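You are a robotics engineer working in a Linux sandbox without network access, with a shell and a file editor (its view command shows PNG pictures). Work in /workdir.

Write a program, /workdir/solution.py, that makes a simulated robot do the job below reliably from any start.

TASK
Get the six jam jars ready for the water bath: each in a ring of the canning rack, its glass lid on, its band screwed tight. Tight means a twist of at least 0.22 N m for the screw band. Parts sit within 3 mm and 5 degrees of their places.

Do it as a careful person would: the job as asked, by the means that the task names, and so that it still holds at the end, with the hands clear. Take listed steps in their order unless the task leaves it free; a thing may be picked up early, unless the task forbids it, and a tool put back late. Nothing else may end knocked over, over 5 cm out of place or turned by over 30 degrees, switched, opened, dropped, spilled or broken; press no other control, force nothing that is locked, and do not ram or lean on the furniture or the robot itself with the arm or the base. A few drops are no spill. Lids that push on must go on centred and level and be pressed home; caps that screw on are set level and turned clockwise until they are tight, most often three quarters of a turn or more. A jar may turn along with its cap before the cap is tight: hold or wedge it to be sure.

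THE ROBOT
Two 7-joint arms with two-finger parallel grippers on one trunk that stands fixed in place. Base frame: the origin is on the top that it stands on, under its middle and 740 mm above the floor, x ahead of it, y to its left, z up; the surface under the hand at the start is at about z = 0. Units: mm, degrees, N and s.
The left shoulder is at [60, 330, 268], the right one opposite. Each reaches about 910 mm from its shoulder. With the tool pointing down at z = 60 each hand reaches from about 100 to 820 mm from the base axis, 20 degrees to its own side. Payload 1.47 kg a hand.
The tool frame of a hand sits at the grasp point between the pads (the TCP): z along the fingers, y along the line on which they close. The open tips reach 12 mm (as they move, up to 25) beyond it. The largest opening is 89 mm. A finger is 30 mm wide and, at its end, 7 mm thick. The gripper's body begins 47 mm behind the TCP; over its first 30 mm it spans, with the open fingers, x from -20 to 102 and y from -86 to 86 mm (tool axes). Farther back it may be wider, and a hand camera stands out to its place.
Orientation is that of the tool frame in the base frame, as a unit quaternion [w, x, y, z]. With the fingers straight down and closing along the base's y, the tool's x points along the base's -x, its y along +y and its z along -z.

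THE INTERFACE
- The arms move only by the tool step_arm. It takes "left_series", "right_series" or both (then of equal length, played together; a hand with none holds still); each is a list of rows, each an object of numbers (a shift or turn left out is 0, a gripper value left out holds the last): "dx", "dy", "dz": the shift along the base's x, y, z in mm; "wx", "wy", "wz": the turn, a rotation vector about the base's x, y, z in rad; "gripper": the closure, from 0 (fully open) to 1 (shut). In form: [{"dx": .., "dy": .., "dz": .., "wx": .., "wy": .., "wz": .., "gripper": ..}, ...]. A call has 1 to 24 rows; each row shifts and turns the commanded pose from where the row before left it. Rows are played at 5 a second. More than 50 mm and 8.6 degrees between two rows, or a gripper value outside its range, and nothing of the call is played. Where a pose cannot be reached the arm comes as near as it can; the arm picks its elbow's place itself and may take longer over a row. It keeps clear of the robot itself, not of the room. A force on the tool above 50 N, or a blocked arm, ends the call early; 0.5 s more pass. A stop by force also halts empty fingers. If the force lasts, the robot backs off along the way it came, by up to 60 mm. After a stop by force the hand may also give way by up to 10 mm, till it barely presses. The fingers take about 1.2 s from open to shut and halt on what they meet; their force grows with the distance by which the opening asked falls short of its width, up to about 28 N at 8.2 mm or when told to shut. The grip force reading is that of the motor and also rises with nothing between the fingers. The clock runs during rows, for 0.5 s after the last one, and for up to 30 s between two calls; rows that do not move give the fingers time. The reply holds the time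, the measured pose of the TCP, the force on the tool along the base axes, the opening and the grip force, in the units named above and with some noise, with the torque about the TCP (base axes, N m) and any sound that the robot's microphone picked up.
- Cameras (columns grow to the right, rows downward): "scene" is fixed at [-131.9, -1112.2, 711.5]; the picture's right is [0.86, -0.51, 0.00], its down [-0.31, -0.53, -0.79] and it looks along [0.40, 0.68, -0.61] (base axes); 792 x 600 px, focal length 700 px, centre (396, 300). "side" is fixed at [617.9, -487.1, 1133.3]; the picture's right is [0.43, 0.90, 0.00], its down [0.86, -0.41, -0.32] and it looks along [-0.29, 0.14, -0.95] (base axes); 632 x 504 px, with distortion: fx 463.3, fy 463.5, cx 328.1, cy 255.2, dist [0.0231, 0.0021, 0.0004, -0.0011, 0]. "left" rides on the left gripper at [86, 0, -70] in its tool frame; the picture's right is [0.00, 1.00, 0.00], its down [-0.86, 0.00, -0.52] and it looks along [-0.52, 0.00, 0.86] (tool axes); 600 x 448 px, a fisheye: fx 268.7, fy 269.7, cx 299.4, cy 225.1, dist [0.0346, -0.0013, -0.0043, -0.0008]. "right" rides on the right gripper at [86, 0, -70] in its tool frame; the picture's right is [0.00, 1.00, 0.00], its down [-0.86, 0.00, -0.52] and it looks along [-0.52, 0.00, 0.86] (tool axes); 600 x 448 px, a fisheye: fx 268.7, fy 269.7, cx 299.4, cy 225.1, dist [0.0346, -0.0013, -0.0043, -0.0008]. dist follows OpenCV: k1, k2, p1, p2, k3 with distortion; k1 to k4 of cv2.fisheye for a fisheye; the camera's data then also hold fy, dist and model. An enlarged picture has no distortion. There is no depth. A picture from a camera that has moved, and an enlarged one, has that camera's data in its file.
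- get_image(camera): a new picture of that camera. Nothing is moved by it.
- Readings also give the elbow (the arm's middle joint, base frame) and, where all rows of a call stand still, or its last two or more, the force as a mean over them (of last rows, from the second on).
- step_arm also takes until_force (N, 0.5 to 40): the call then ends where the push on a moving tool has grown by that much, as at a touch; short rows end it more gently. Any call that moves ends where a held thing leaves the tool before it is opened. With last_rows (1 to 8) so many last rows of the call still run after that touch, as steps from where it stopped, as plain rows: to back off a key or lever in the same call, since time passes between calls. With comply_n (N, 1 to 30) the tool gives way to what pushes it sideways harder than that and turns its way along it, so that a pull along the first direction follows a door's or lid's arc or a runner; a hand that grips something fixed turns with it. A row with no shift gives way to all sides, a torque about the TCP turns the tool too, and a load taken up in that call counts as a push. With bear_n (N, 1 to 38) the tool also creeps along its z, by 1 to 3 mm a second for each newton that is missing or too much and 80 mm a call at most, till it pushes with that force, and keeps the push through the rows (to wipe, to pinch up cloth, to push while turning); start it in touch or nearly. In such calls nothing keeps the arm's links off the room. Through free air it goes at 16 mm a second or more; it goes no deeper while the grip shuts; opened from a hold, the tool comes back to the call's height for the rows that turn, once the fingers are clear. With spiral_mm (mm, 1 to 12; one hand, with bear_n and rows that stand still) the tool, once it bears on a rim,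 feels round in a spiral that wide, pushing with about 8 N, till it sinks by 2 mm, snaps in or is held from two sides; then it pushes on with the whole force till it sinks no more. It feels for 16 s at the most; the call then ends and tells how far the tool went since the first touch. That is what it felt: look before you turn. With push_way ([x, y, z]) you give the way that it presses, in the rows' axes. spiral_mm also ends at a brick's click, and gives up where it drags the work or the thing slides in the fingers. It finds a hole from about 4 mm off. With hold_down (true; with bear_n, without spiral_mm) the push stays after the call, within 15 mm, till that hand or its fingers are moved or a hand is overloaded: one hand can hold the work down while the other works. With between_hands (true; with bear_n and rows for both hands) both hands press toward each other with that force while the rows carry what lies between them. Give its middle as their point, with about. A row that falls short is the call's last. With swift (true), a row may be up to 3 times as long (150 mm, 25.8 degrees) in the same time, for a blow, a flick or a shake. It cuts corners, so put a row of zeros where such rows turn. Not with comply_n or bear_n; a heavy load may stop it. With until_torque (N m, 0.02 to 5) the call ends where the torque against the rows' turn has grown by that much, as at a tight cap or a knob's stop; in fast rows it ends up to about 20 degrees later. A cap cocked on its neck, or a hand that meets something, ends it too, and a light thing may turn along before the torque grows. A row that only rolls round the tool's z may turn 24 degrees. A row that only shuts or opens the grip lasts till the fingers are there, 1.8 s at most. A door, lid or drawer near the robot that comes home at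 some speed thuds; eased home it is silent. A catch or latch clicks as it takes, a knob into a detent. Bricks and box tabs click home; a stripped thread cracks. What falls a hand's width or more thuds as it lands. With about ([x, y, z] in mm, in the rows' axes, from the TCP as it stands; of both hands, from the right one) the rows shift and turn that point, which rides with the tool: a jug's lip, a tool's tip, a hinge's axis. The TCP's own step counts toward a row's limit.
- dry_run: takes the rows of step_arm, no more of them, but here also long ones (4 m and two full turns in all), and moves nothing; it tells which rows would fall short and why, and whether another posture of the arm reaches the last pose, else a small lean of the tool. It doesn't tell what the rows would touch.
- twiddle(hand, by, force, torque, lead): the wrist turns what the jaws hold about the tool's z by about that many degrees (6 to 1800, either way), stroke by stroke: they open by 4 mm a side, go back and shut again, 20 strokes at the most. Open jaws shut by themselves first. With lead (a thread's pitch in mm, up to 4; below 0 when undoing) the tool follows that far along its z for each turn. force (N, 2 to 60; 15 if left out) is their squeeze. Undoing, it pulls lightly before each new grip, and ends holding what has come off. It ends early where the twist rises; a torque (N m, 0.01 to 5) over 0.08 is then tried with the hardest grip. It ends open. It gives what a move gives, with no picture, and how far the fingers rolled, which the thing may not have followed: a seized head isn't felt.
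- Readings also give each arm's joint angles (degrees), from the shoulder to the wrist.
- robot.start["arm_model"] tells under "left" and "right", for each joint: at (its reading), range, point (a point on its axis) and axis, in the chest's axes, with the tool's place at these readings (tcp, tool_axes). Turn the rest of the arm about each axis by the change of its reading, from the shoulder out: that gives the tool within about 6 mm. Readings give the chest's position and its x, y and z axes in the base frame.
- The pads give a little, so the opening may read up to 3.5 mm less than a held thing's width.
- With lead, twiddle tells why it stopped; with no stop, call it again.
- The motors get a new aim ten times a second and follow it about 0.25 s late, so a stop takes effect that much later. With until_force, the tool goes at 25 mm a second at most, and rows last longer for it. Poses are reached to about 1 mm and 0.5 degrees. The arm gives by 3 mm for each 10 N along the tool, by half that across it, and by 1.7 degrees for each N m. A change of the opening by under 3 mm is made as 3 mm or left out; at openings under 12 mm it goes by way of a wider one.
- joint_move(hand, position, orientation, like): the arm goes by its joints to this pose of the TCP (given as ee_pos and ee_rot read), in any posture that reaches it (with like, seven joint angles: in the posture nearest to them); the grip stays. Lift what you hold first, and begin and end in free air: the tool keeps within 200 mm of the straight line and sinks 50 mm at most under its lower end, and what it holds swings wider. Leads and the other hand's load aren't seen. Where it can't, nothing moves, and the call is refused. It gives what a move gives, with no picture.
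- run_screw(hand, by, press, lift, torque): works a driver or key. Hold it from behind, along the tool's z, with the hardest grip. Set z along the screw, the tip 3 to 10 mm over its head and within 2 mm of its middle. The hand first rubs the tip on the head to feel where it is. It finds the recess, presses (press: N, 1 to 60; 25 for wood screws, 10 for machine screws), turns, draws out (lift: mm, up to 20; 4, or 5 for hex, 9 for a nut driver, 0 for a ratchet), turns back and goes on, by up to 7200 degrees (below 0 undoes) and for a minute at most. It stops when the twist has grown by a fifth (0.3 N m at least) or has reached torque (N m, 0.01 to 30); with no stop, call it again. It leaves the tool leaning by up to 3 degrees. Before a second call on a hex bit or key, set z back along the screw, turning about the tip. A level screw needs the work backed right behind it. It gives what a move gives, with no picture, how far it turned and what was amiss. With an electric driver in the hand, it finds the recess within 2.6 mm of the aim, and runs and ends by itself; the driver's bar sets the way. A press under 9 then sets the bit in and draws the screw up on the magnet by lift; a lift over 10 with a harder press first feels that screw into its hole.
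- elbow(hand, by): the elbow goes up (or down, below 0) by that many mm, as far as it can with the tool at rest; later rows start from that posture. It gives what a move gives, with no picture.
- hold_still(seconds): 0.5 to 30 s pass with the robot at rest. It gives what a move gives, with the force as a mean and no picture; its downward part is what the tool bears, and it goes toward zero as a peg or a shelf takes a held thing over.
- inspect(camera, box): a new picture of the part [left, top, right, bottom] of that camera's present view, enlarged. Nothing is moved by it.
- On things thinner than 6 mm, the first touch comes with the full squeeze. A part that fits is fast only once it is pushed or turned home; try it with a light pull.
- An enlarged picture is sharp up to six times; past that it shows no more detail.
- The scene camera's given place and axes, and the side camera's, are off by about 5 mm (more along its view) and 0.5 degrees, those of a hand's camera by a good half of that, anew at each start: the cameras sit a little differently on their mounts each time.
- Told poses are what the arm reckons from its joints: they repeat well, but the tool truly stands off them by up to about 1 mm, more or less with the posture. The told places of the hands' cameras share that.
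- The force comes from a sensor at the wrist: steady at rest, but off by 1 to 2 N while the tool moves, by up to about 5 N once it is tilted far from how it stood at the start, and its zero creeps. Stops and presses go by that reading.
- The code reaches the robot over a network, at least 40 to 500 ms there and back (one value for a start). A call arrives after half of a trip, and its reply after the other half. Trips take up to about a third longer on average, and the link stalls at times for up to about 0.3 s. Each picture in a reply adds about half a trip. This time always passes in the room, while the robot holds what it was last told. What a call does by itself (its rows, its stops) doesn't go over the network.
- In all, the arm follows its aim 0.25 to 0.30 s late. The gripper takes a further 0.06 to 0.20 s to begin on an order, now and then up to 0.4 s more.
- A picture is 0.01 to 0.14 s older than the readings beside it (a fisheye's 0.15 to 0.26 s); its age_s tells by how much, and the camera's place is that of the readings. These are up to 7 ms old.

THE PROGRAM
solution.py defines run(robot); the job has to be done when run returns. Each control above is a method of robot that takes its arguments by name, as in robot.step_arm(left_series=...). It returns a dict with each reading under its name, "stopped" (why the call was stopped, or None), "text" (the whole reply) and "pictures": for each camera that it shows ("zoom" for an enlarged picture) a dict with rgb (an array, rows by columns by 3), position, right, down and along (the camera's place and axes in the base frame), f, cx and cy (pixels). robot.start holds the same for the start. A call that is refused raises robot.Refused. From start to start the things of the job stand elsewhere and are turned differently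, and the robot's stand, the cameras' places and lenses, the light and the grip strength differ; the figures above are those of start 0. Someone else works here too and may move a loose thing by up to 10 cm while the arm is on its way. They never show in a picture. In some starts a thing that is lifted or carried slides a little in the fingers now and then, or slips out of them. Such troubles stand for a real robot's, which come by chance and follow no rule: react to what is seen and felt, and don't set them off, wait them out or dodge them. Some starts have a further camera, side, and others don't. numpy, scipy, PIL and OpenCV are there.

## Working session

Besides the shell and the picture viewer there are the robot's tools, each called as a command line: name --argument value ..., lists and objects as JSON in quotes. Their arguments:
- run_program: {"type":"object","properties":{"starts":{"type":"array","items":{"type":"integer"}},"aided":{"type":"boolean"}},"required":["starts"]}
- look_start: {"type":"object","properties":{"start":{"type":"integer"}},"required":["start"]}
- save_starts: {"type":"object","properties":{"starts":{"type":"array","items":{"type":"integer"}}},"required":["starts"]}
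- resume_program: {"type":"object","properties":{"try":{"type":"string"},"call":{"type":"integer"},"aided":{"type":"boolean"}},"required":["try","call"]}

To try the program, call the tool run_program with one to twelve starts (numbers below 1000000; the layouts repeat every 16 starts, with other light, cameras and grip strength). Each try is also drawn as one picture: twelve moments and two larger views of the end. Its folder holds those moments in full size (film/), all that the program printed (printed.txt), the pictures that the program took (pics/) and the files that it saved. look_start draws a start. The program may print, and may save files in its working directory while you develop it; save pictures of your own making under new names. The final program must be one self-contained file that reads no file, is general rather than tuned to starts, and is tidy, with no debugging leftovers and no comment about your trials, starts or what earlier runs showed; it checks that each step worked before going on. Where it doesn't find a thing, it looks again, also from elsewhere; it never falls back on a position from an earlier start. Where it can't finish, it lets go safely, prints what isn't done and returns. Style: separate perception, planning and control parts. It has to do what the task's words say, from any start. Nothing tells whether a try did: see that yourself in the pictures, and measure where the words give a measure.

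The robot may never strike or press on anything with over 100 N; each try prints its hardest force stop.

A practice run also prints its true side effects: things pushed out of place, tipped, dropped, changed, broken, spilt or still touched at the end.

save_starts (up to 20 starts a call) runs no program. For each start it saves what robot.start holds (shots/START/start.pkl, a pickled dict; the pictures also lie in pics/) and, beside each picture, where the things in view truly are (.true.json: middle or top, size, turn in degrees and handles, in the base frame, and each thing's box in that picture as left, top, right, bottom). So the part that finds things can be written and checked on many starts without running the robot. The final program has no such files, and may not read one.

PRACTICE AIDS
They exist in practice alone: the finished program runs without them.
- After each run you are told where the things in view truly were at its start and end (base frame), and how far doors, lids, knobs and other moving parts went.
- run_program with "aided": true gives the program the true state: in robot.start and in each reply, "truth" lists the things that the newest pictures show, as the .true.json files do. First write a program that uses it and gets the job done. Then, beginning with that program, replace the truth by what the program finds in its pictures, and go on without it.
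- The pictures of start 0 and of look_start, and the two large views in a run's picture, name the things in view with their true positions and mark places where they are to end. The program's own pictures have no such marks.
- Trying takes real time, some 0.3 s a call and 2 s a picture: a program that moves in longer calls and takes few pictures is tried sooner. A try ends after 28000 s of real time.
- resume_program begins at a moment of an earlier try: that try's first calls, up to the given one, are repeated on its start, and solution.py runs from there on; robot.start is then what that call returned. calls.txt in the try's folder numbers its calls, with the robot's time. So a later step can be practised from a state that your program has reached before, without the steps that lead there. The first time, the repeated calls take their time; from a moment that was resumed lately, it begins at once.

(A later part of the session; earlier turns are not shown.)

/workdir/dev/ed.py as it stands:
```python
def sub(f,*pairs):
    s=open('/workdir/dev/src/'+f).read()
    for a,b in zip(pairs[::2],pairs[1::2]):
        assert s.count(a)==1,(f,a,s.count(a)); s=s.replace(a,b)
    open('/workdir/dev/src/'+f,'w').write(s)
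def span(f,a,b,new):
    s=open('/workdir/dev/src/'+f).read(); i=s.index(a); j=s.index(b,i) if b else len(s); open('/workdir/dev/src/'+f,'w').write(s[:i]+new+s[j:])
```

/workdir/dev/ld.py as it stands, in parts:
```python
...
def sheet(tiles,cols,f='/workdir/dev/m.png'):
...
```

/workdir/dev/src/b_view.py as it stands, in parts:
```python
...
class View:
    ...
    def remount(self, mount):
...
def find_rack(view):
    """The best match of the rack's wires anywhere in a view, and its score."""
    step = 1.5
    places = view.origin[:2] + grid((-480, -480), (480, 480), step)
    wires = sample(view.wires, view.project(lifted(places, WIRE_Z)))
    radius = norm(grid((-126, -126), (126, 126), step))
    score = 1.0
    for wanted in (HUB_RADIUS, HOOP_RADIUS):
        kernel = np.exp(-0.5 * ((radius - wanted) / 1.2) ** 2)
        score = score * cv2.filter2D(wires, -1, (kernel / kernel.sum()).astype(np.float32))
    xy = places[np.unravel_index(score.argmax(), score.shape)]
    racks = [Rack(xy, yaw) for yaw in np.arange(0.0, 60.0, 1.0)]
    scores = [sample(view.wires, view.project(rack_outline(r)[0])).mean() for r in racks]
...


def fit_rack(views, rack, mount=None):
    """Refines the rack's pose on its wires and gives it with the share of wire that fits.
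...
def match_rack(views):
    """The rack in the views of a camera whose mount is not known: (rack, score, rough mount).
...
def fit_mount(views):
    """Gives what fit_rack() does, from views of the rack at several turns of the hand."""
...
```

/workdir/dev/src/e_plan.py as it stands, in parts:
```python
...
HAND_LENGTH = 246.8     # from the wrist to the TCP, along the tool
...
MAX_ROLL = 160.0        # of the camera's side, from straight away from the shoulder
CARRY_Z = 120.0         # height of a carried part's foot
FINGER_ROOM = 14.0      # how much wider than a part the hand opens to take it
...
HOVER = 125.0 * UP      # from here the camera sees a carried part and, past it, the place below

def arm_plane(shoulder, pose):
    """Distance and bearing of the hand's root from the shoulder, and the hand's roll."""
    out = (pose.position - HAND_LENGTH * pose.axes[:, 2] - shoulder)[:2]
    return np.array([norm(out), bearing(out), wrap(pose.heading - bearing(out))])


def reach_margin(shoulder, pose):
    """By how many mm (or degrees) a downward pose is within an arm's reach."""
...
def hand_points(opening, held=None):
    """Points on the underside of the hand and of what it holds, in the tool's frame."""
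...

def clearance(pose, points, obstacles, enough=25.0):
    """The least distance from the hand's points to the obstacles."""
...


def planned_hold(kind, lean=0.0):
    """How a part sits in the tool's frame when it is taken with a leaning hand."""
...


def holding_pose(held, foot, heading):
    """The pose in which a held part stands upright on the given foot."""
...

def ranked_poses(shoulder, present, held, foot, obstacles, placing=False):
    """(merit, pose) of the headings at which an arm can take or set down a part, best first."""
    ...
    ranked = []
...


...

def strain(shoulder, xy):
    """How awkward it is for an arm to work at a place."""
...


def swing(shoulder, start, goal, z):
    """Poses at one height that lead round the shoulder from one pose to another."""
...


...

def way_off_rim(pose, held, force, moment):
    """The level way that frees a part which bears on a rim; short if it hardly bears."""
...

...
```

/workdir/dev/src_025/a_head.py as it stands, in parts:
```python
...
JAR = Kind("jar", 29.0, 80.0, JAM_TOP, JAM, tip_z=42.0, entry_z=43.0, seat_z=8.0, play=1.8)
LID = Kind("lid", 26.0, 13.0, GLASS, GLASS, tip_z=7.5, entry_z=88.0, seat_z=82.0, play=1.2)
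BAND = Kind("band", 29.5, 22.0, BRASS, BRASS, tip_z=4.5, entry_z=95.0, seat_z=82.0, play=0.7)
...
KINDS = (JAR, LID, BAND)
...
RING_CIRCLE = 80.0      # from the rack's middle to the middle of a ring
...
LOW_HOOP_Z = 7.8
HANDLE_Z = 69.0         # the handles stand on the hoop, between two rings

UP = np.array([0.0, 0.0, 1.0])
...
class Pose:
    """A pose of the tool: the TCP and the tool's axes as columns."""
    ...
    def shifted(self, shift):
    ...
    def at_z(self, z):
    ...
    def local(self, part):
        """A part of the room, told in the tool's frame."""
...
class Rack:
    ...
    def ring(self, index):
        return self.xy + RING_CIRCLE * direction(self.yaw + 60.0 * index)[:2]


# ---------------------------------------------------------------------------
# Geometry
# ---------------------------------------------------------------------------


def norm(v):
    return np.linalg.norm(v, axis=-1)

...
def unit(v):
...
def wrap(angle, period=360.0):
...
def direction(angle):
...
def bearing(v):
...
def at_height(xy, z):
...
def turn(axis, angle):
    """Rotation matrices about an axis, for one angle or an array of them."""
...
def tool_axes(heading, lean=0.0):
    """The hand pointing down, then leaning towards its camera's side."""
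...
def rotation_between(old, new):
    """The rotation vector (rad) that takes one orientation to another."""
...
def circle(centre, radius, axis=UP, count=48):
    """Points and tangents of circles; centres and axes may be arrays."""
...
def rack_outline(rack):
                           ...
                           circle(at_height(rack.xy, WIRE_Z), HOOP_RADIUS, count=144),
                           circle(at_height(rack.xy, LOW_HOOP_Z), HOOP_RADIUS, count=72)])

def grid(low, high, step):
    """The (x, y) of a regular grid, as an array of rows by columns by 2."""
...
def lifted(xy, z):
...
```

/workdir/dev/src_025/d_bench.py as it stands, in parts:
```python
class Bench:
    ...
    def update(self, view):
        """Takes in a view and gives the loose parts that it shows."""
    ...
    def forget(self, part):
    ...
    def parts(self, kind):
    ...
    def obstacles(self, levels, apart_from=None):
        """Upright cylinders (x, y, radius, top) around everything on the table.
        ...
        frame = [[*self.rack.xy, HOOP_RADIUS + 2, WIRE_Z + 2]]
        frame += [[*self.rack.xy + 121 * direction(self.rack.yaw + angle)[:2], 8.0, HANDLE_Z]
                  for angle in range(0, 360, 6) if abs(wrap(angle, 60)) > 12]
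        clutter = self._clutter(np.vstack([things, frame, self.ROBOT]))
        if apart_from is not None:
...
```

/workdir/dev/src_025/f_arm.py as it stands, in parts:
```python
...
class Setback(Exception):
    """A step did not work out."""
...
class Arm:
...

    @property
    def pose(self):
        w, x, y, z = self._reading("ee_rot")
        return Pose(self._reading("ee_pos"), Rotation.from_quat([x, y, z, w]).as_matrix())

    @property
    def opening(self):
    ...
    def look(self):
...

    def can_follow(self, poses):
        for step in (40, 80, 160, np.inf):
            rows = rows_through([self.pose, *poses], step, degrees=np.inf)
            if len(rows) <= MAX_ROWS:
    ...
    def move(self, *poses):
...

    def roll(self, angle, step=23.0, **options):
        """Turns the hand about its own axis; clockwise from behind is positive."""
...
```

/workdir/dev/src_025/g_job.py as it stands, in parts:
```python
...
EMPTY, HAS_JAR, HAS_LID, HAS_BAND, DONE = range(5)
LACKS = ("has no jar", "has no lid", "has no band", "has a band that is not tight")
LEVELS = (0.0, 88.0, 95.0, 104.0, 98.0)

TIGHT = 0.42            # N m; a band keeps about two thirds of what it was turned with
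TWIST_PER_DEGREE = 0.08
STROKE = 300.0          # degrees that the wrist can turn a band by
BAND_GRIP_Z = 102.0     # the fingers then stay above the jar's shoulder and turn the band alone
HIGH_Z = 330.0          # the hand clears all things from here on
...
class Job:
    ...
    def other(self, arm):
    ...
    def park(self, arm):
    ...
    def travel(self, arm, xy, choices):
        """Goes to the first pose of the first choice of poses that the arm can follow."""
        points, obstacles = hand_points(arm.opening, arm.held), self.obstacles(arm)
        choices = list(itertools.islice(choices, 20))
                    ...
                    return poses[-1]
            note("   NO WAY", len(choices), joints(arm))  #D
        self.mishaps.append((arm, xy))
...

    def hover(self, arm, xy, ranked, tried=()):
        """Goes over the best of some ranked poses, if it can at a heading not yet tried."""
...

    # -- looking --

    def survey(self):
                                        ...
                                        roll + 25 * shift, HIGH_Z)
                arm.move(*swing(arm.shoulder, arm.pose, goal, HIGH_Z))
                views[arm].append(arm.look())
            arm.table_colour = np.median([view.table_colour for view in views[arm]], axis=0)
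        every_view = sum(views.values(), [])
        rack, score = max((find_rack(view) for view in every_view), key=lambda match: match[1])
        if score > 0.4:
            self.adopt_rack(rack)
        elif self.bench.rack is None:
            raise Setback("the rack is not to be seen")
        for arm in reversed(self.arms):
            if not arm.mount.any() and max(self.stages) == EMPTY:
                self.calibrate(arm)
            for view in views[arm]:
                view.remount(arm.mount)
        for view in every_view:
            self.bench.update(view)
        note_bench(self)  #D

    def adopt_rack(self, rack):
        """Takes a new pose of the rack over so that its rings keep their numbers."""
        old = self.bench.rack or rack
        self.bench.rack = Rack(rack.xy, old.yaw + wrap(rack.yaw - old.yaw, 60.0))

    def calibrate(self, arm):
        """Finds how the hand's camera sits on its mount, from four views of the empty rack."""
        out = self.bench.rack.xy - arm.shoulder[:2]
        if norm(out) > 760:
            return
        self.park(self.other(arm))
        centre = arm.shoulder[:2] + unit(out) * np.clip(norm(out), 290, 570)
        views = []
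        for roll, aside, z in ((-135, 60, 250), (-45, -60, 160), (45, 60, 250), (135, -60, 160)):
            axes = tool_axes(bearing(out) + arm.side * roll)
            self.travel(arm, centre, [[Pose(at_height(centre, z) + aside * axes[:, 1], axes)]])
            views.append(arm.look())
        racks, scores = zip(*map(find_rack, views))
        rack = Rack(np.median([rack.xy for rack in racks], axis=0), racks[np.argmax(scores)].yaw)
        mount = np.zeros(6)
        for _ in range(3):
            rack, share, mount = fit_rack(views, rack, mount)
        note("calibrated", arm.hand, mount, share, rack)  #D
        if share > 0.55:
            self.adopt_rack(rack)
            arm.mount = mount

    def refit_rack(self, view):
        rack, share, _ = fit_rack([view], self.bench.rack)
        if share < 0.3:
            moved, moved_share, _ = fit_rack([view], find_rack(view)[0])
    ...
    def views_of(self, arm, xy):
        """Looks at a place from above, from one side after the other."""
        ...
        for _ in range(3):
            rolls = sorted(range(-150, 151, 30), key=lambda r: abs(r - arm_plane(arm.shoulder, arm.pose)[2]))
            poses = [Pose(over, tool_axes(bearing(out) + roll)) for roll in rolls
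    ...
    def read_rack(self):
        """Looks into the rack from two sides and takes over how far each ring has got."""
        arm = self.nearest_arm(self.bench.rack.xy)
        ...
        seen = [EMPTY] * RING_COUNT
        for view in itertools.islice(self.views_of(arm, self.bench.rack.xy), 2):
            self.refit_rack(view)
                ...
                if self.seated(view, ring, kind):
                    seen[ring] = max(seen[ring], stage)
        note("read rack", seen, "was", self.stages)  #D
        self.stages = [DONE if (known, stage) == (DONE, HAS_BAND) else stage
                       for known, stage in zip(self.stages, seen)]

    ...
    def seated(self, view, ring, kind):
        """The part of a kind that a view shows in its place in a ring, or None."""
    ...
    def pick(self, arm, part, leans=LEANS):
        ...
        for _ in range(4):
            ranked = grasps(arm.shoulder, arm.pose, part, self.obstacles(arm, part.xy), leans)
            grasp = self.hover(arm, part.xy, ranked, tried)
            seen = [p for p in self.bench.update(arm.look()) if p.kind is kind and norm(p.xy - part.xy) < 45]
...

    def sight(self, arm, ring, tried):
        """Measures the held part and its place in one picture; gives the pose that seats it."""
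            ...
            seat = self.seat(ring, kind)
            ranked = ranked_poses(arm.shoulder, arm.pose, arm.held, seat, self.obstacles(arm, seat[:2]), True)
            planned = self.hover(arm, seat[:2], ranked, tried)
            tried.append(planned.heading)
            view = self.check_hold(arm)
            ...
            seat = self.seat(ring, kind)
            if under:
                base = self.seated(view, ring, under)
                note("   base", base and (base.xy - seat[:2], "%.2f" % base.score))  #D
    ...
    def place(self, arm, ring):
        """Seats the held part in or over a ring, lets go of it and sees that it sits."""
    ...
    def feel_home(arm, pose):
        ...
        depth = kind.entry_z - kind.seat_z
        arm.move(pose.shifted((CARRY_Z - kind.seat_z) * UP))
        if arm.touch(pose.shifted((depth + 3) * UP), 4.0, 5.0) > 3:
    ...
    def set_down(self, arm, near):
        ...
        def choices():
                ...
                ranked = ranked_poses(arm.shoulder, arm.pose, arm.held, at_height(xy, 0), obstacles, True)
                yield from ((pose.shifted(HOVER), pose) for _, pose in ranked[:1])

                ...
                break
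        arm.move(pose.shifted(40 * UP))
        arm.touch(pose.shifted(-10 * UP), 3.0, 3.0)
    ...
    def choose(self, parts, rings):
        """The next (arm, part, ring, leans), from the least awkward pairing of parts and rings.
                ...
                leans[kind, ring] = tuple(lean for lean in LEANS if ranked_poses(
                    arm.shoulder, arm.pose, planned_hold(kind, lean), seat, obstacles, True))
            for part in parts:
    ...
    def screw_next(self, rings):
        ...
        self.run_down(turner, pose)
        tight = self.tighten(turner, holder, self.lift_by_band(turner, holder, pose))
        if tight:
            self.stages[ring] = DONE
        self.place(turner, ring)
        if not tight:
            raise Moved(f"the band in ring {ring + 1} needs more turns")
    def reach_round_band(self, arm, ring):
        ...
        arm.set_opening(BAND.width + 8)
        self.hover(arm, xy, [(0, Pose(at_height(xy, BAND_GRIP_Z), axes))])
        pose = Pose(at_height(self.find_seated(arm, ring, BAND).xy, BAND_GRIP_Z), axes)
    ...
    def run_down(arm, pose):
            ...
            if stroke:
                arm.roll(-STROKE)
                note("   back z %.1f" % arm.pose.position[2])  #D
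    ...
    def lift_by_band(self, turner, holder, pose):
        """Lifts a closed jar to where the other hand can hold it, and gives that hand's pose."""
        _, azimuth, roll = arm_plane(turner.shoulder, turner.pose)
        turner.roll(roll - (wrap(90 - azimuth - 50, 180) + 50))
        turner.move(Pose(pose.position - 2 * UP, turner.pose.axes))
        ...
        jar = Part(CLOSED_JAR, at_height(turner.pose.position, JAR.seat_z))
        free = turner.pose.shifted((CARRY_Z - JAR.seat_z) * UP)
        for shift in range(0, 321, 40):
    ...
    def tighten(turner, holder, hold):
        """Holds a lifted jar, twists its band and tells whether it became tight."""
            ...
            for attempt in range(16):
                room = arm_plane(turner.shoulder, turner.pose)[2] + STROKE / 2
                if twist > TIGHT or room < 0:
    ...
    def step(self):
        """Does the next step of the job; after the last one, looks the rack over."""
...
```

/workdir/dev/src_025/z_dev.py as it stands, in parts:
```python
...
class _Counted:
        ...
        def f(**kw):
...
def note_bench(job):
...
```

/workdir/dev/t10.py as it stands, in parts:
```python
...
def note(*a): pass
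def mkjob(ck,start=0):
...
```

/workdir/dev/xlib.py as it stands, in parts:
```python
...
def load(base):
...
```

View /workdir/dev/m.png

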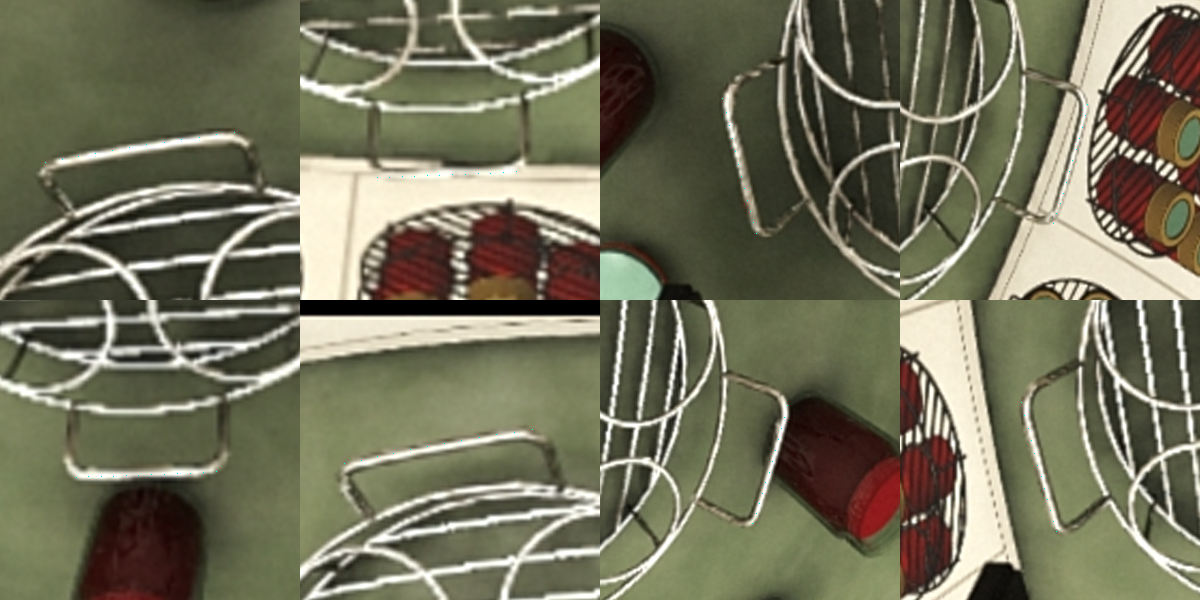

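```bash
cd /workdir/dev; cat > /tmp/e.py <<'E'
import sys; sys.path.insert(0,'/workdir/dev')
from ed import *
sub('a_head.py','''HANDLE_Z = 69.0         # the handles stand on the hoop, between two rings
''','''HANDLE_BAR = (124.5, 33.0, 67.3)    # its distance from the middle, half its length, its height
''','''        return self.xy + RING_CIRCLE * direction(self.yaw + 60.0 * index)[:2]
''','''        return self.xy + RING_CIRCLE * direction(self.yaw + 60.0 * index)[:2]

    def handles(self):
        """Points and tangents of the bars of the two handles."""
        distance, half, z = HANDLE_BAR
        along, across = direction(self.yaw), direction(self.yaw + 90.0)
        bar = at_height(self.xy, z) + np.linspace(-half, half, 14)[:, None] * along
        points = np.vstack([bar + distance * across, bar - distance * across])
        return points, np.broadcast_to(along, points.shape)
''','''HOOP_RADIUS, count=72)])''','''HOOP_RADIUS, count=72),
                           rack.handles()])''')
sub('b_view.py','np.arange(0.0, 60.0, 1.0)','np.arange(0.0, 180.0, 1.0)')
span('d_bench.py','        frame += [[*self.rack.xy + 121','        clutter =','''        frame += [[x, y, 5.0, z + 2] for x, y, z in self.rack.handles()[0]]
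''')
E
python3 /tmp/e.py; cat > t9.py <<'E'
import sys; sys.argv=sys.argv[:1]
from t10 import *
job=mkjob('/workdir/runs/025_start32/ck523.pkl'); part=job.bench.parts(BAND)[0]; arm=job.arms[1]; job.bench.rack.yaw=87.1
for st in (0,2,3):
  job.stages=[st]*6; ob=job.obstacles(arm,part.xy); o=[]
  for lean in range(-40,41,4):
    held=planned_hold(BAND,lean)
    for roll in range(-150,151,10):
        p=holding_pose(held,part.foot,bearing(part.foot-arm.shoulder)+roll)
        r=min(reach_margin(arm.shoulder,p),reach_margin(arm.shoulder,p.shifted(HOVER))); c=clearance(p,hand_points(73),ob)
        if r>0 and c>-1: o.append('%d,%d:%d/%.1f/%.1f'%(lean,roll,r,c,clearance(p,hand_points(67),ob)))
  print(st,*o,sep='  ')
E
python3 t9.py
```

```text
0  -40,-90:10/0.9/-0.7  -40,90:10/4.6/7.3  -40,100:14/7.5/9.9  -40,110:10/2.2/5.0  -40,120:5/0.7/-0.8  -36,-110:11/-0.9/-0.9  -36,100:12/7.9/9.7  -36,110:11/1.8/2.8  -36,120:7/0.4/-2.6  -32,-110:12/1.1/2.0  -32,110:12/2.2/0.1  -28,-130:5/-0.2/-0.2  -28,140:0/1.0/-0.4  -24,-140:2/-0.4/-0.4  -24,-130:4/1.0/1.0  -24,140:2/0.0/-2.1  24,-40:13/0.0/-2.1  28,-40:30/1.0/-0.4  28,60:10/-0.9/-0.9  32,-70:12/2.2/0.1  32,70:12/1.1/2.0  36,-80:12/7.9/9.7  36,-70:28/1.8/2.8  36,-60:42/0.4/-2.6  36,70:28/-0.9/-0.9  40,-90:10/4.6/7.3  40,-80:27/7.5/9.9  40,-70:43/2.2/5.0  40,-60:58/0.7/-0.8  40,90:10/0.9/-0.7
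2  -40,-90:10/0.9/-0.7  -40,90:10/4.6/7.3  -40,100:14/4.2/7.0  -40,110:10/-0.9/2.0  -36,100:12/3.0/5.9  -36,110:11/-0.0/2.8  -32,110:12/-0.9/0.1  -28,-130:5/-0.2/-0.2  -28,140:0/1.0/-0.4  -24,-140:2/-0.4/-0.4  -24,-130:4/1.0/1.0  -24,140:2/0.0/-2.1  24,-40:13/0.0/-2.1  28,-40:30/1.0/-0.4  28,60:10/-0.9/-0.9  32,-70:12/-0.9/0.1  36,-80:12/3.0/5.9  36,-70:28/-0.0/2.8  40,-90:10/4.6/7.3  40,-80:27/4.2/7.0  40,-70:43/-0.9/2.0  40,90:10/0.9/-0.7
3  -40,-90:10/0.9/-0.7  -40,90:10/4.6/7.3  -40,100:14/4.2/7.0  -40,110:10/-0.9/2.0  -36,100:12/3.0/5.9  -36,110:11/-0.0/2.8  -32,110:12/-0.9/0.1  -28,-130:5/-0.2/-0.2  -28,140:0/1.0/-0.4  -24,-140:2/-0.4/-0.4  -24,-130:4/1.0/1.0  -24,140:2/0.0/-2.1  24,-40:13/0.0/-2.1  28,-40:30/1.0/-0.4  28,60:10/-0.9/-0.9  32,-70:12/-0.9/0.1  36,-80:12/3.0/5.9  36,-70:28/-0.0/2.8  40,-90:10/4.6/7.3  40,-80:27/4.2/7.0  40,-70:43/-0.9/2.0  40,90:10/0.9/-0.7
```

```bash
cd /workdir/dev; cat > /tmp/e.py <<'E'
import sys; sys.path.insert(0,'/workdir/dev')
from ed import *
span('e_plan.py','CARRY_Z = 120.0','\n\ndef arm_plane','''TRAVEL_Z = 120.0        # an empty hand travels above all parts
CARRY_Z = 30.0          # a part is carried low, so that it does not fall far if it slips,
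GAP = 16.0              # and this far over what lies in its way
FINGER_ROOM = 14.0      # how much wider than a part the hand opens to take it
LEANS = (0, 8, 16, 24, 32, -24, -32, -40)
HOVER = 125.0 * UP      # from here the hand looks at what it is about to take
''')
span('e_plan.py','def clearance(','def planned_hold','''def beside_and_above(pose, points, obstacles):
    """How far each of the hand's points is beside and above each obstacle near it."""
    world = pose.position + points @ pose.axes.T
    near = obstacles[norm(obstacles[:, :2] - pose.position[:2]) < obstacles[:, 2] + 250]
    return norm(world[:, None, :2] - near[:, :2]) - near[:, 2], world[:, None, 2] - near[:, 3]


def clearance(pose, points, obstacles, enough=25.0):
    """The least distance from the hand's points to the obstacles."""
    return float(np.maximum(*beside_and_above(pose, points, obstacles)).min(initial=enough))


def passing_z(pose, points, obstacles, margin=10.0):
    """The height of the TCP at which the hand passes over all that is below it."""
    beside, above = beside_and_above(pose.at_z(0), points, obstacles)
    return GAP - above[beside < margin].min(initial=0)


''')
span('e_plan.py','def ranked_poses(','def strain','''def ranked_poses(shoulder, best_roll, held, foot, obstacles, placing=False):
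    """(merit, pose) of the headings at which an arm can take or set down a part, best first."""
    spare = 8.0 if placing else FINGER_ROOM
    points = hand_points(held.kind.width + spare)
    ranked = []
    for roll in np.arange(-150.0, 151.0, 10.0):
        pose = holding_pose(held, foot, bearing(foot - shoulder) + roll)
        margin = min(25, reach_margin(shoulder, pose), reach_margin(shoulder, pose.shifted(HOVER)))
        if margin > 0 and (room := clearance(pose, points, obstacles, spare)) > 2:
            ranked.append((room + margin / 5 - abs(roll - best_roll) / 50, pose))
    return sorted(ranked, key=lambda item: -item[0])


def grasps(shoulder, best_roll, part, obstacles, leans=LEANS):
    """(merit, pose) of the ways to take a part; the hand leans only where it must."""
    ranked = []
    for lean in leans:
        held = planned_hold(part.kind, lean)
        ranked += [(merit - abs(lean) / 2, pose)
                   for merit, pose in ranked_poses(shoulder, best_roll, held, part.foot, obstacles)]
        if any(merit > 10 - abs(lean) / 2 for merit, _ in ranked):
            break
    return sorted(ranked, key=lambda item: -item[0])


def untried_first(ranked, headings):
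    """The poses of a ranking, with those last whose heading has been tried."""
    return sorted((pose for _, pose in ranked),
                  key=lambda pose: sum(abs(wrap(pose.heading - tried)) < 70 for tried in headings))


''')
span('e_plan.py','def swing(','def way_off_rim','''def swing(shoulder, start, goal):
    """Poses at the goal's height that lead round the shoulder from one pose to another."""
    first, last = arm_plane(shoulder, start), arm_plane(shoulder, goal)
    lean, end_lean = (turn(UP, -pose.heading) @ pose.axes for pose in (start, goal))
    change, tipping = last - first, np.degrees(rotation_between(lean, end_lean))
    length = np.hypot(change[0], np.radians(change[1]) * max(first[0], last[0]))
    poses = []
    for share in np.linspace(0, 1, int(max(length / 28, abs(change[2]) / 16, norm(tipping) / 8)) + 2):
        distance, azimuth, roll = first + share * change
        axes = turn(UP, azimuth + roll) @ turn(tipping, share) @ lean
        position = shoulder + distance * direction(azimuth) + HAND_LENGTH * axes[:, 2]
        poses.append(Pose(position, axes).at_z(goal.position[2]))
    return poses


def exposure(poses, obstacles):
    """The length of a way, each piece weighted by the height of what it leads over."""
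    places = np.array([pose.position[:2] for pose in poses])
    over = norm(places[1:, None] - obstacles[:, :2]) < obstacles[:, 2] + 35
    return norm(np.diff(places, axis=0)) @ (12 + (over * obstacles[:, 3]).max(-1))


def routes(shoulder, start, goal, opening, held, obstacles):
    """Lists of poses that lead up, over and down to a goal, the best first.

    With a part in the hand they keep low, and bow out to go round things rather than over them.
    """
    straight, points = swing(shoulder, start, goal), hand_points(opening, held)
    bulge = np.sin(np.linspace(0, np.pi, len(straight)))
    aside = unit(np.cross(UP, goal.position - start.position))
    ways = [[pose.shifted(bow * share * aside) for pose, share in zip(straight, bulge)]
            for bow in sorted(range(-240, 241, 40), key=abs) if abs(bow) < 16 * len(straight)]
    hang = max(-(points @ pose.axes[2]).min() for pose in (start, goal))
    lowest = max(TRAVEL_Z + hang, min(start.position[2], goal.position[2]))
    if held:
        lowest = CARRY_Z + hang
        ways.sort(key=lambda way: exposure(way, obstacles))
    for way in ways:
        heights = [max(lowest, passing_z(pose, points, obstacles, min(10, 30 * share)))
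                   for pose, share in zip(way, bulge)]
        way = list(map(Pose.at_z, way, ndimage.maximum_filter1d(heights, 3 if held else 2 * len(way))))
        margins = [reach_margin(shoulder, pose) for pose in way]
        if max(heights) < lowest + 250 and min(margins) > min(margins[0], margins[-1], 30) - 20:
            yield way + [goal]


''')
sub('f_arm.py','''    @property
    def opening(self):''','''    @property
    def roll(self):
        return arm_plane(self.shoulder, self.pose)[2]

    @property
    def opening(self):''','def roll(self, angle, step','def spin(self, angle, step',
'''    def can_follow(self, poses):
''','''    def can_follow(self, poses):
        poses = [*poses[:-3:len(poses) // 12 + 1], *poses[-3:]]
''')
s=open('/workdir/dev/src/g_job.py').read().replace('arm.roll(','arm.spin(').replace('turner.roll(','turner.spin(')
s=s.replace('grasps(arm.shoulder, arm.pose','grasps(arm.shoulder, arm.roll').replace('ranked_poses(arm.shoulder, arm.pose','ranked_poses(arm.shoulder, arm.roll')
open('/workdir/dev/src/g_job.py','w').write(s)
span('g_job.py','        points, obstacles = hand_points(arm.opening, arm.held), self.obstacles(arm)','            note("   NO WAY"','''        choices, obstacles = list(itertools.islice(choices, 20)), self.obstacles(arm)
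        for untwist in (Arm.raise_elbow, self.park) if choices else ():
            untwist(arm)
            for poses in choices:
                ways = routes(arm.shoulder, arm.pose, poses[0], arm.opening, arm.held, obstacles)
                for way in itertools.islice(ways, 2):
                    if arm.can_follow([*way, *poses[1:]]):
                        if arm.held: note("   way", *[p.position.astype(int).tolist() for p in way[::-3][::-1]])  #D
                        arm.move(*way)
                        return poses[-1]
''')
span('g_job.py','    def hover(self','    # -- looking --','''    def hover(self, arm, xy, poses):
        """Goes over the first of some poses that the arm can get to, and gives that pose."""
        return self.travel(arm, xy, [(pose.shifted(HOVER), pose) for pose in poses])

''')
sub('g_job.py','swing(arm.shoulder, arm.pose, goal, HIGH_Z)','swing(arm.shoulder, arm.pose, goal)')
span('g_job.py','        every_view = sum(','    def refit_rack','''        if self.bench.rack is None:
            self.locate_rack(views)
        for arm in self.arms:
            for view in views[arm]:
                view.remount(arm.mount)
                self.bench.update(view)
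        note_bench(self)  #D

    def locate_rack(self, views):
        """Finds the rack in the views of each arm, and by it how the cameras sit on their mounts."""
        best = 0.4
        for arm in self.arms:
            rack, score, mount = match_rack(views[arm])
            note("rough", arm.hand, mount, score, rack)  #D
            if score > 0.4:
                arm.mount = mount
            if score > best:
                best, self.bench.rack = score, rack
        if self.bench.rack is None:
            raise Setback("the rack is not to be seen")
        for arm in reversed(self.arms):
            with suppress(Setback):
                self.calibrate(arm)

    def calibrate(self, arm):
        """Refines the mount of a hand's camera on four close views of the empty rack."""
        out = self.bench.rack.xy - arm.shoulder[:2]
        if norm(out) > 760:
            return
        self.park(self.other(arm))
        centre = arm.shoulder[:2] + unit(out) * np.clip(norm(out), 290, 570)
        views = []
        for roll, aside, z in ((-135, 60, 250), (-45, -60, 160), (45, 60, 250), (135, -60, 160)):
            axes = tool_axes(bearing(out) + arm.side * roll)
            self.travel(arm, centre, [[Pose(at_height(centre, z) + aside * axes[:, 1], axes)]])
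            views.append(arm.look())
        rack, share, mount = fit_mount(views)
        note("calibrated", arm.hand, mount, share, rack)  #D
        if share > 0.55:
            self.bench.rack, arm.mount = rack, mount

''')
sub('g_job.py','''        rack, share, _ = fit_rack([view], self.bench.rack)
''','''        """Follows the rack if it has shifted; its rings keep their numbers."""
        old = self.bench.rack
        rack, share, _ = fit_rack([view], old)
''','''            self.adopt_rack(rack)
''','''            self.bench.rack = Rack(rack.xy, old.yaw + wrap(rack.yaw - old.yaw, 180.0))
''','abs(r - arm_plane(arm.shoulder, arm.pose)[2])','abs(r - arm.roll)',
'''from two sides and''','''from two or three sides and''',
'''for view in itertools.islice(self.views_of(arm, self.bench.rack.xy), 2):''','''for count, view in enumerate(self.views_of(arm, self.bench.rack.xy)):''',
'''                    seen[ring] = max(seen[ring], stage)
''','''                    seen[ring] = max(seen[ring], stage)
            if count and (seen >= np.minimum(self.stages, HAS_BAND)).all():
                break
''',
'self.hover(arm, part.xy, ranked, tried)','self.hover(arm, part.xy, untried_first(ranked, tried))',
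'[(0, Pose(at_height(xy, BAND_GRIP_Z), axes))]','[Pose(at_height(xy, BAND_GRIP_Z), axes)]',
'arm.move(pose.shifted((CARRY_Z - kind.seat_z) * UP))','arm.move(pose.at_z(arm.pose.position[2]))',
'room = arm_plane(turner.shoulder, turner.pose)[2] + STROKE / 2','room = turner.roll + STROKE / 2',
'(CARRY_Z - JAR.seat_z)','(TRAVEL_Z - JAR.seat_z)',
'(pose.shifted(HOVER), pose) for _, pose in ranked[:1]','(pose.shifted(50 * UP), pose) for _, pose in ranked[:1]',
'arm.move(pose.shifted(40 * UP))','arm.move(pose.shifted(CARRY_Z * UP))',
'''                    arm.shoulder, arm.pose, planned_hold''','''                    arm.shoulder, arm.roll, planned_hold''',
'''        tight = self.tighten(turner, holder, self.lift_by_band(turner, holder, pose))
        if tight:
            self.stages[ring] = DONE
        self.place(turner, ring)
''','''        hold = self.lift_by_band(turner, holder, pose)
        self.stages[ring] = EMPTY
        tight = self.tighten(turner, holder, hold)
        self.place(turner, ring)
        self.stages[ring] = DONE if tight else HAS_BAND
''')
span('g_job.py','    def sight(self','            tried.append(planned.heading)','''    def bring(self, arm, ring, tried):
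        """Carries the held part to a ring, best from outside the rack; gives the pose that seats it.

        A lid or band stops a little short, so that the camera sees the jar's top beside it.
        """
        seat, obstacles = self.seat(ring, arm.held.kind), self.obstacles(arm)
        points, short = hand_points(arm.opening, arm.held), 45 if arm.held.kind in BASES else 0

        def way_in(pose):
            way = [pose.shifted(-short * direction(pose.heading)), pose]
            z = max(passing_z(step, points, obstacles) for step in way)
            return [step.at_z(z) for step in way] + [pose]

        inward = wrap(bearing(self.bench.rack.xy - seat[:2]) - bearing(seat - arm.shoulder))
        ranked = ranked_poses(arm.shoulder, inward, arm.held, seat, self.obstacles(arm, seat[:2]), True)
        return self.travel(arm, seat[:2], map(way_in, untried_first(ranked, tried)))

    def sight(self, arm, ring, tried):
        """Measures the held part and its place in one picture; gives the pose that seats it."""
        kind = arm.held.kind
        for wanted in (0.7, 0.6, 0.0, 0.0):
            planned = self.bring(arm, ring, tried)
''')
sub('g_job.py','''            if under:
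                base = self.seated(view, ring, under)''','''            if kind in BASES:
                base = self.seated(view, ring, BASES[kind])''','''LEVELS = (0.0, 88.0, 95.0, 104.0, 98.0)
''','''LEVELS = (0.0, 88.0, 95.0, 104.0, 98.0)
BASES = {LID: JAR, BAND: LID}       # what a part is centred on
''')
E
python3 /tmp/e.py; python3 build.py; cat > t9.py <<'E'
import sys; sys.argv=sys.argv[:1]
from t10 import *
T=[]
for run in ('025_start32','025_start34','025_start46'):
    job=mkjob(min(glob.glob(f'/workdir/runs/{run}/ck*.pkl'),key=lambda f:int(f.split('ck')[-1][:-4])))
    job.bench.rack.yaw=[t for t in pickle.load(open(sorted(glob.glob(f'/workdir/runs/{run}/v0*.pkl'))[-1],'rb'))['truth'] if 'rack' in t['name']][0]['yaw']
    for stage in range(3):
        im=np.full((260,600,3),255,np.uint8); P=lambda p:(int(300-p[1]/3),int(250-p[0]/3))
        for o in job.obstacles(job.arms[0])[:-1]: cv2.circle(im,P(o),int(o[2]/3),(150,150,150),1)
        for _ in range(6):
            t=time.time(); ch=job.choose(job.bench.parts(KINDS[stage]),[r for r in range(6) if job.stages[r]==stage])
            if not ch: print('none'); break
            a,p,r,l=ch; g=grasps(a.shoulder,0,p,job.obstacles(a,p.xy),l or LEANS)[0][1]; job.bench.forget(p); a.held=g.local(p)
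            a.link.readings=dict(a.link.readings); a.link.readings[a.hand+'_width']=p.kind.width
            job.travel=lambda arm,xy,ch: next(iter(ch),None)
            w=job.bring(a,r,[]); way=w and next(routes(a.shoulder,g,w[0],p.kind.width,a.held,job.obstacles(a)),None)
            if not way: print(run,'no way',p.xy,l)
            else:
                for u,v in itertools.pairwise(way+w[1:2]): h=v.world(a.held).foot[2]; cv2.line(im,P(u.position),P(v.position),(0,150,0) if h<45 else (0,0,255) if h<80 else (255,0,0),1)
            a.held=None; job.stages[r]+=1; a.station=None; job.other(a).station='parked'
        T.append(im)
sheet(T,3)
E
time python3 t9.py
```

```text
1686 lines
none
real	1m33.131s
user	1m30.406s
sys	0m2.852s
```

View /workdir/dev/m.png

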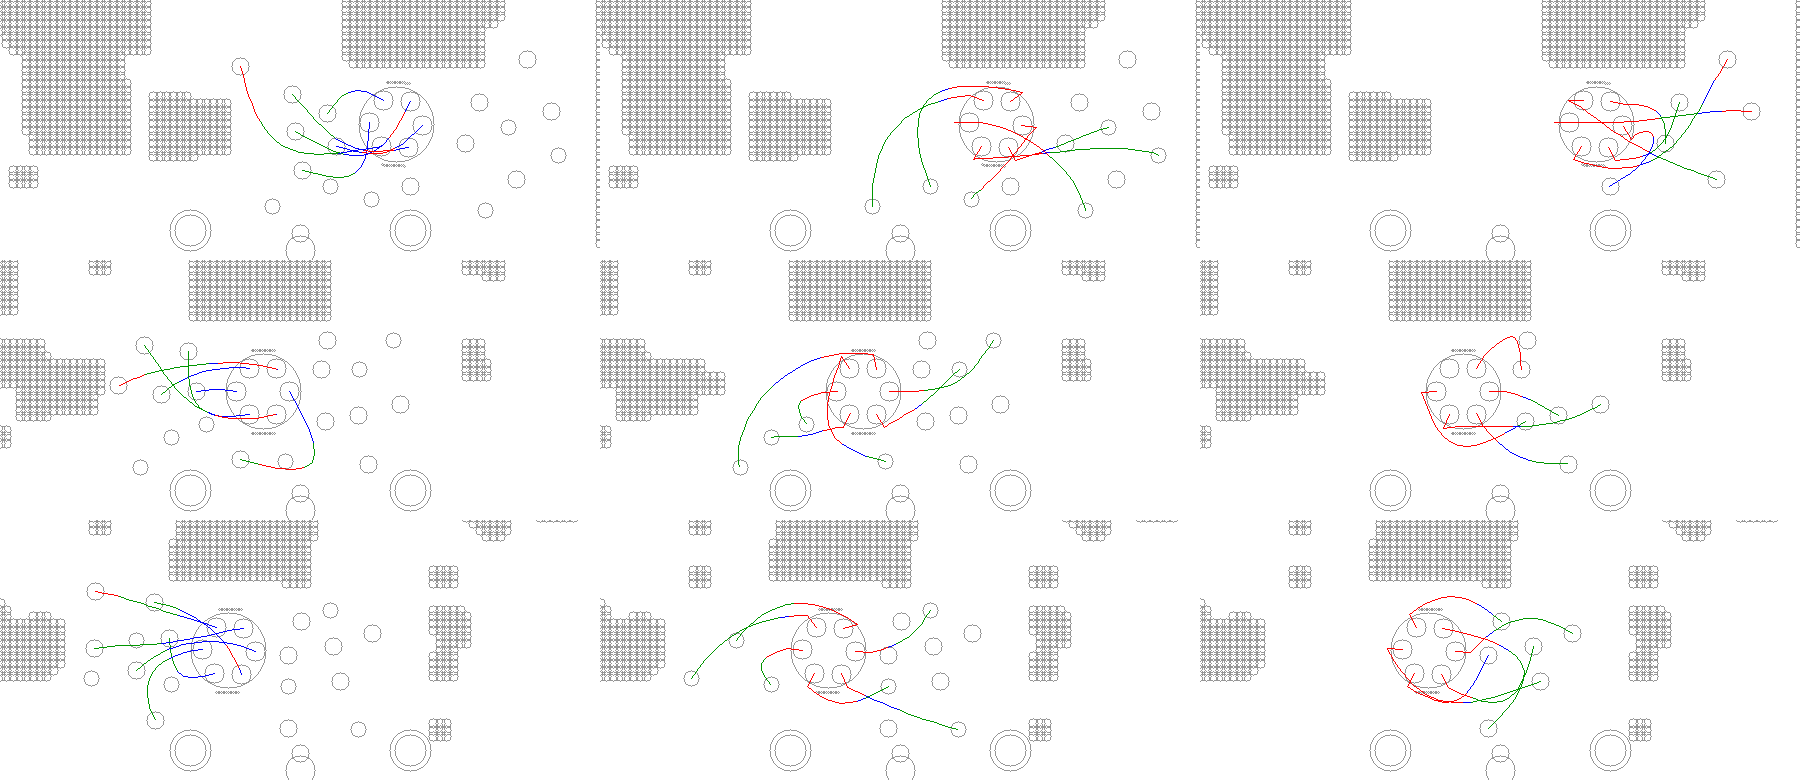

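```bash
cd /workdir/dev; cat > /tmp/e.py <<'E'
import sys; sys.path.insert(0,'/workdir/dev')
from ed import *
sub('e_plan.py','''each piece weighted by the height of what it leads over''','''each piece weighted by the size of all that it leads over''',
'''@ (12 + (over * obstacles[:, 3]).max(-1))''','''@ (1 + over @ obstacles[:, 2:].prod(-1) / 1000)''')
span('e_plan.py','    aside = unit(np.cross(UP, goal','    hang =','''    bows = sorted(lifted(grid((-240, -240), (240, 240), 60), 0), key=norm)
    ways = [[pose.shifted(share * bow) for pose, share in zip(straight, bulge)]
            for bow in bows if norm(bow) < 16 * len(straight)]
''')
E
python3 /tmp/e.py; sed -i "s/if not ch: print('none'); break/if not ch: print('none',[p.xy for p in job.bench.parts(KINDS[stage])],job.stages,[[len(grasps(a.shoulder,0,p,job.obstacles(a,p.xy))) for p in job.bench.parts(KINDS[stage])] for a in job.arms]); break/; s/('025_start32','025_start34','025_start46')/('025_start32','025_start34')/" t9.py; python3 t9.py; grep -E "\] (band|lid|jar) [0-9]" ../runs/025_start34/log.txt | head -3
```

```text
[77 142s] jar 6 [[151, 180], [356, 310], [347, 414], [475, 336], [493, 467], [374, 545]]
[77 142s] lid 6 [[257, 281], [146, 45], [423, -179], [509, -280], [216, 384], [128, 479]]
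[77 142s] band 6 [[282, -176], [137, -205], [421, -64], [316, -303], [265, -76], [507, -81]]Traceback (most recent call last):
  File "/workdir/dev/t9.py", line 16, in <module>
    w=job.bring(a,r,[]); way=w and next(routes(a.shoulder,g,w[0],p.kind.width,a.held,job.obstacles(a)),None)
                                   ~~~~^^^^^^^^^^^^^^^^^^^^^^^^^^^^^^^^^^^^^^^^^^^^^^^^^^^^^^^^^^^^^^^^^^^^^
  File "/workdir/dev/src/e_plan.py", line 147, in routes
    bows = sorted(lifted(grid((-240, -240), (240, 240), 60), 0), key=norm)
ValueError: The truth value of an array with more than one element is ambiguous. Use a.any() or a.all()
```

View /workdir/dev/m.png

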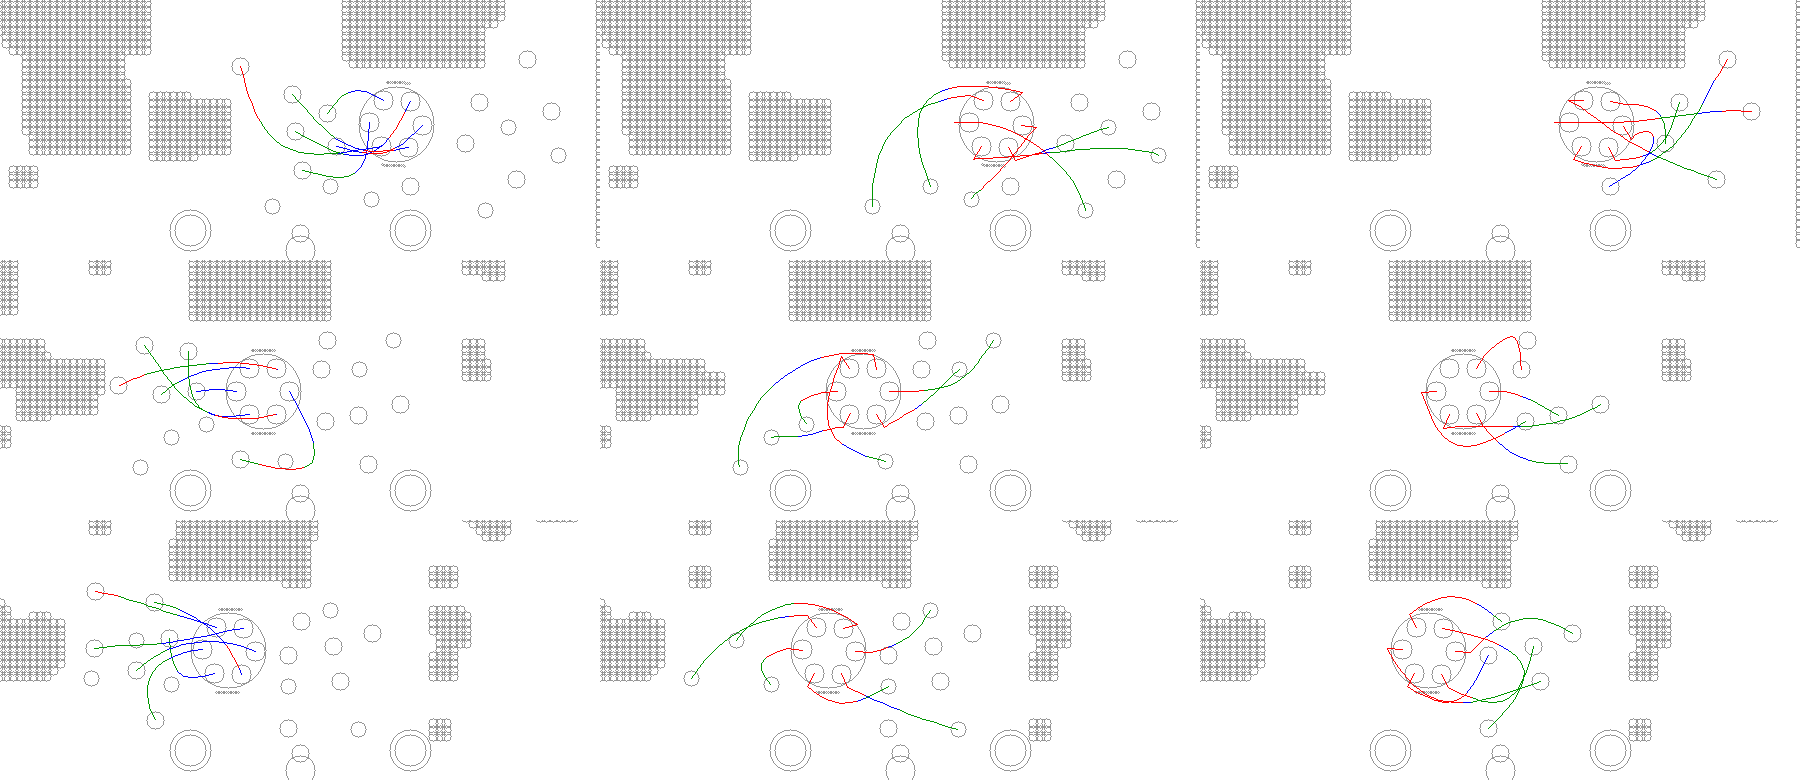

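```bash
cd /workdir/dev; sed -i 's/(240, 240), 60), 0), key=norm)/(240, 240), 60), 0).reshape(-1, 3), key=norm)/' src/e_plan.py; sed -i 's/T.append(im)/T.append(im[40:,100:])/' t9.py; python3 t9.py
```

```text
none [array([507.09, -81.29])] [3, 3, 2, 3, 3, 3] [[0], [0]]
```

```bash
cd /workdir/dev; cp t9.py t11.py; cat > t9.py <<'E'
import sys; sys.argv=sys.argv[:1]
from t10 import *
job=mkjob('/workdir/runs/025_start34/ck77.pkl'); part=job.bench.parts(BAND)[-1]; job.bench.loose=[part]; job.stages=[3]*6; arm=job.arms[1]
ob=job.obstacles(arm,part.xy); print(ob[norm(ob[:,:2]-part.xy)<70].tolist())
b=job.bench
for r in range(31,14,-1): print(int(b.CELLS[r,0,0]),''.join('.' if x else '#' for x in b.bare[r,75:30:-1]))
E
python3 t9.py
```

```text
[[440.0, -80.0, 15.0, 144.0]]
640 .........#####################...............
620 .........#####################...............
600 .........#####################...............
580 .........#####################...............
560 ............................##...............
540 ............................##...............
520 ..#.........................###........#.....
500 .##.........................###........##....
480 .##.....##..................##...............
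460 ........#............#......##...............
440 ...........................###...............
420 ...............#...........###....##.........
400 ...............#......##...###...............
380 ...............#.......##....................
360 ....##...##............##....................
340 ....##...##............##...............#....
320 ................##...###...............###...
```

```bash
cd /workdir; python3 dev/build.py
```

```text
1686 lines
```

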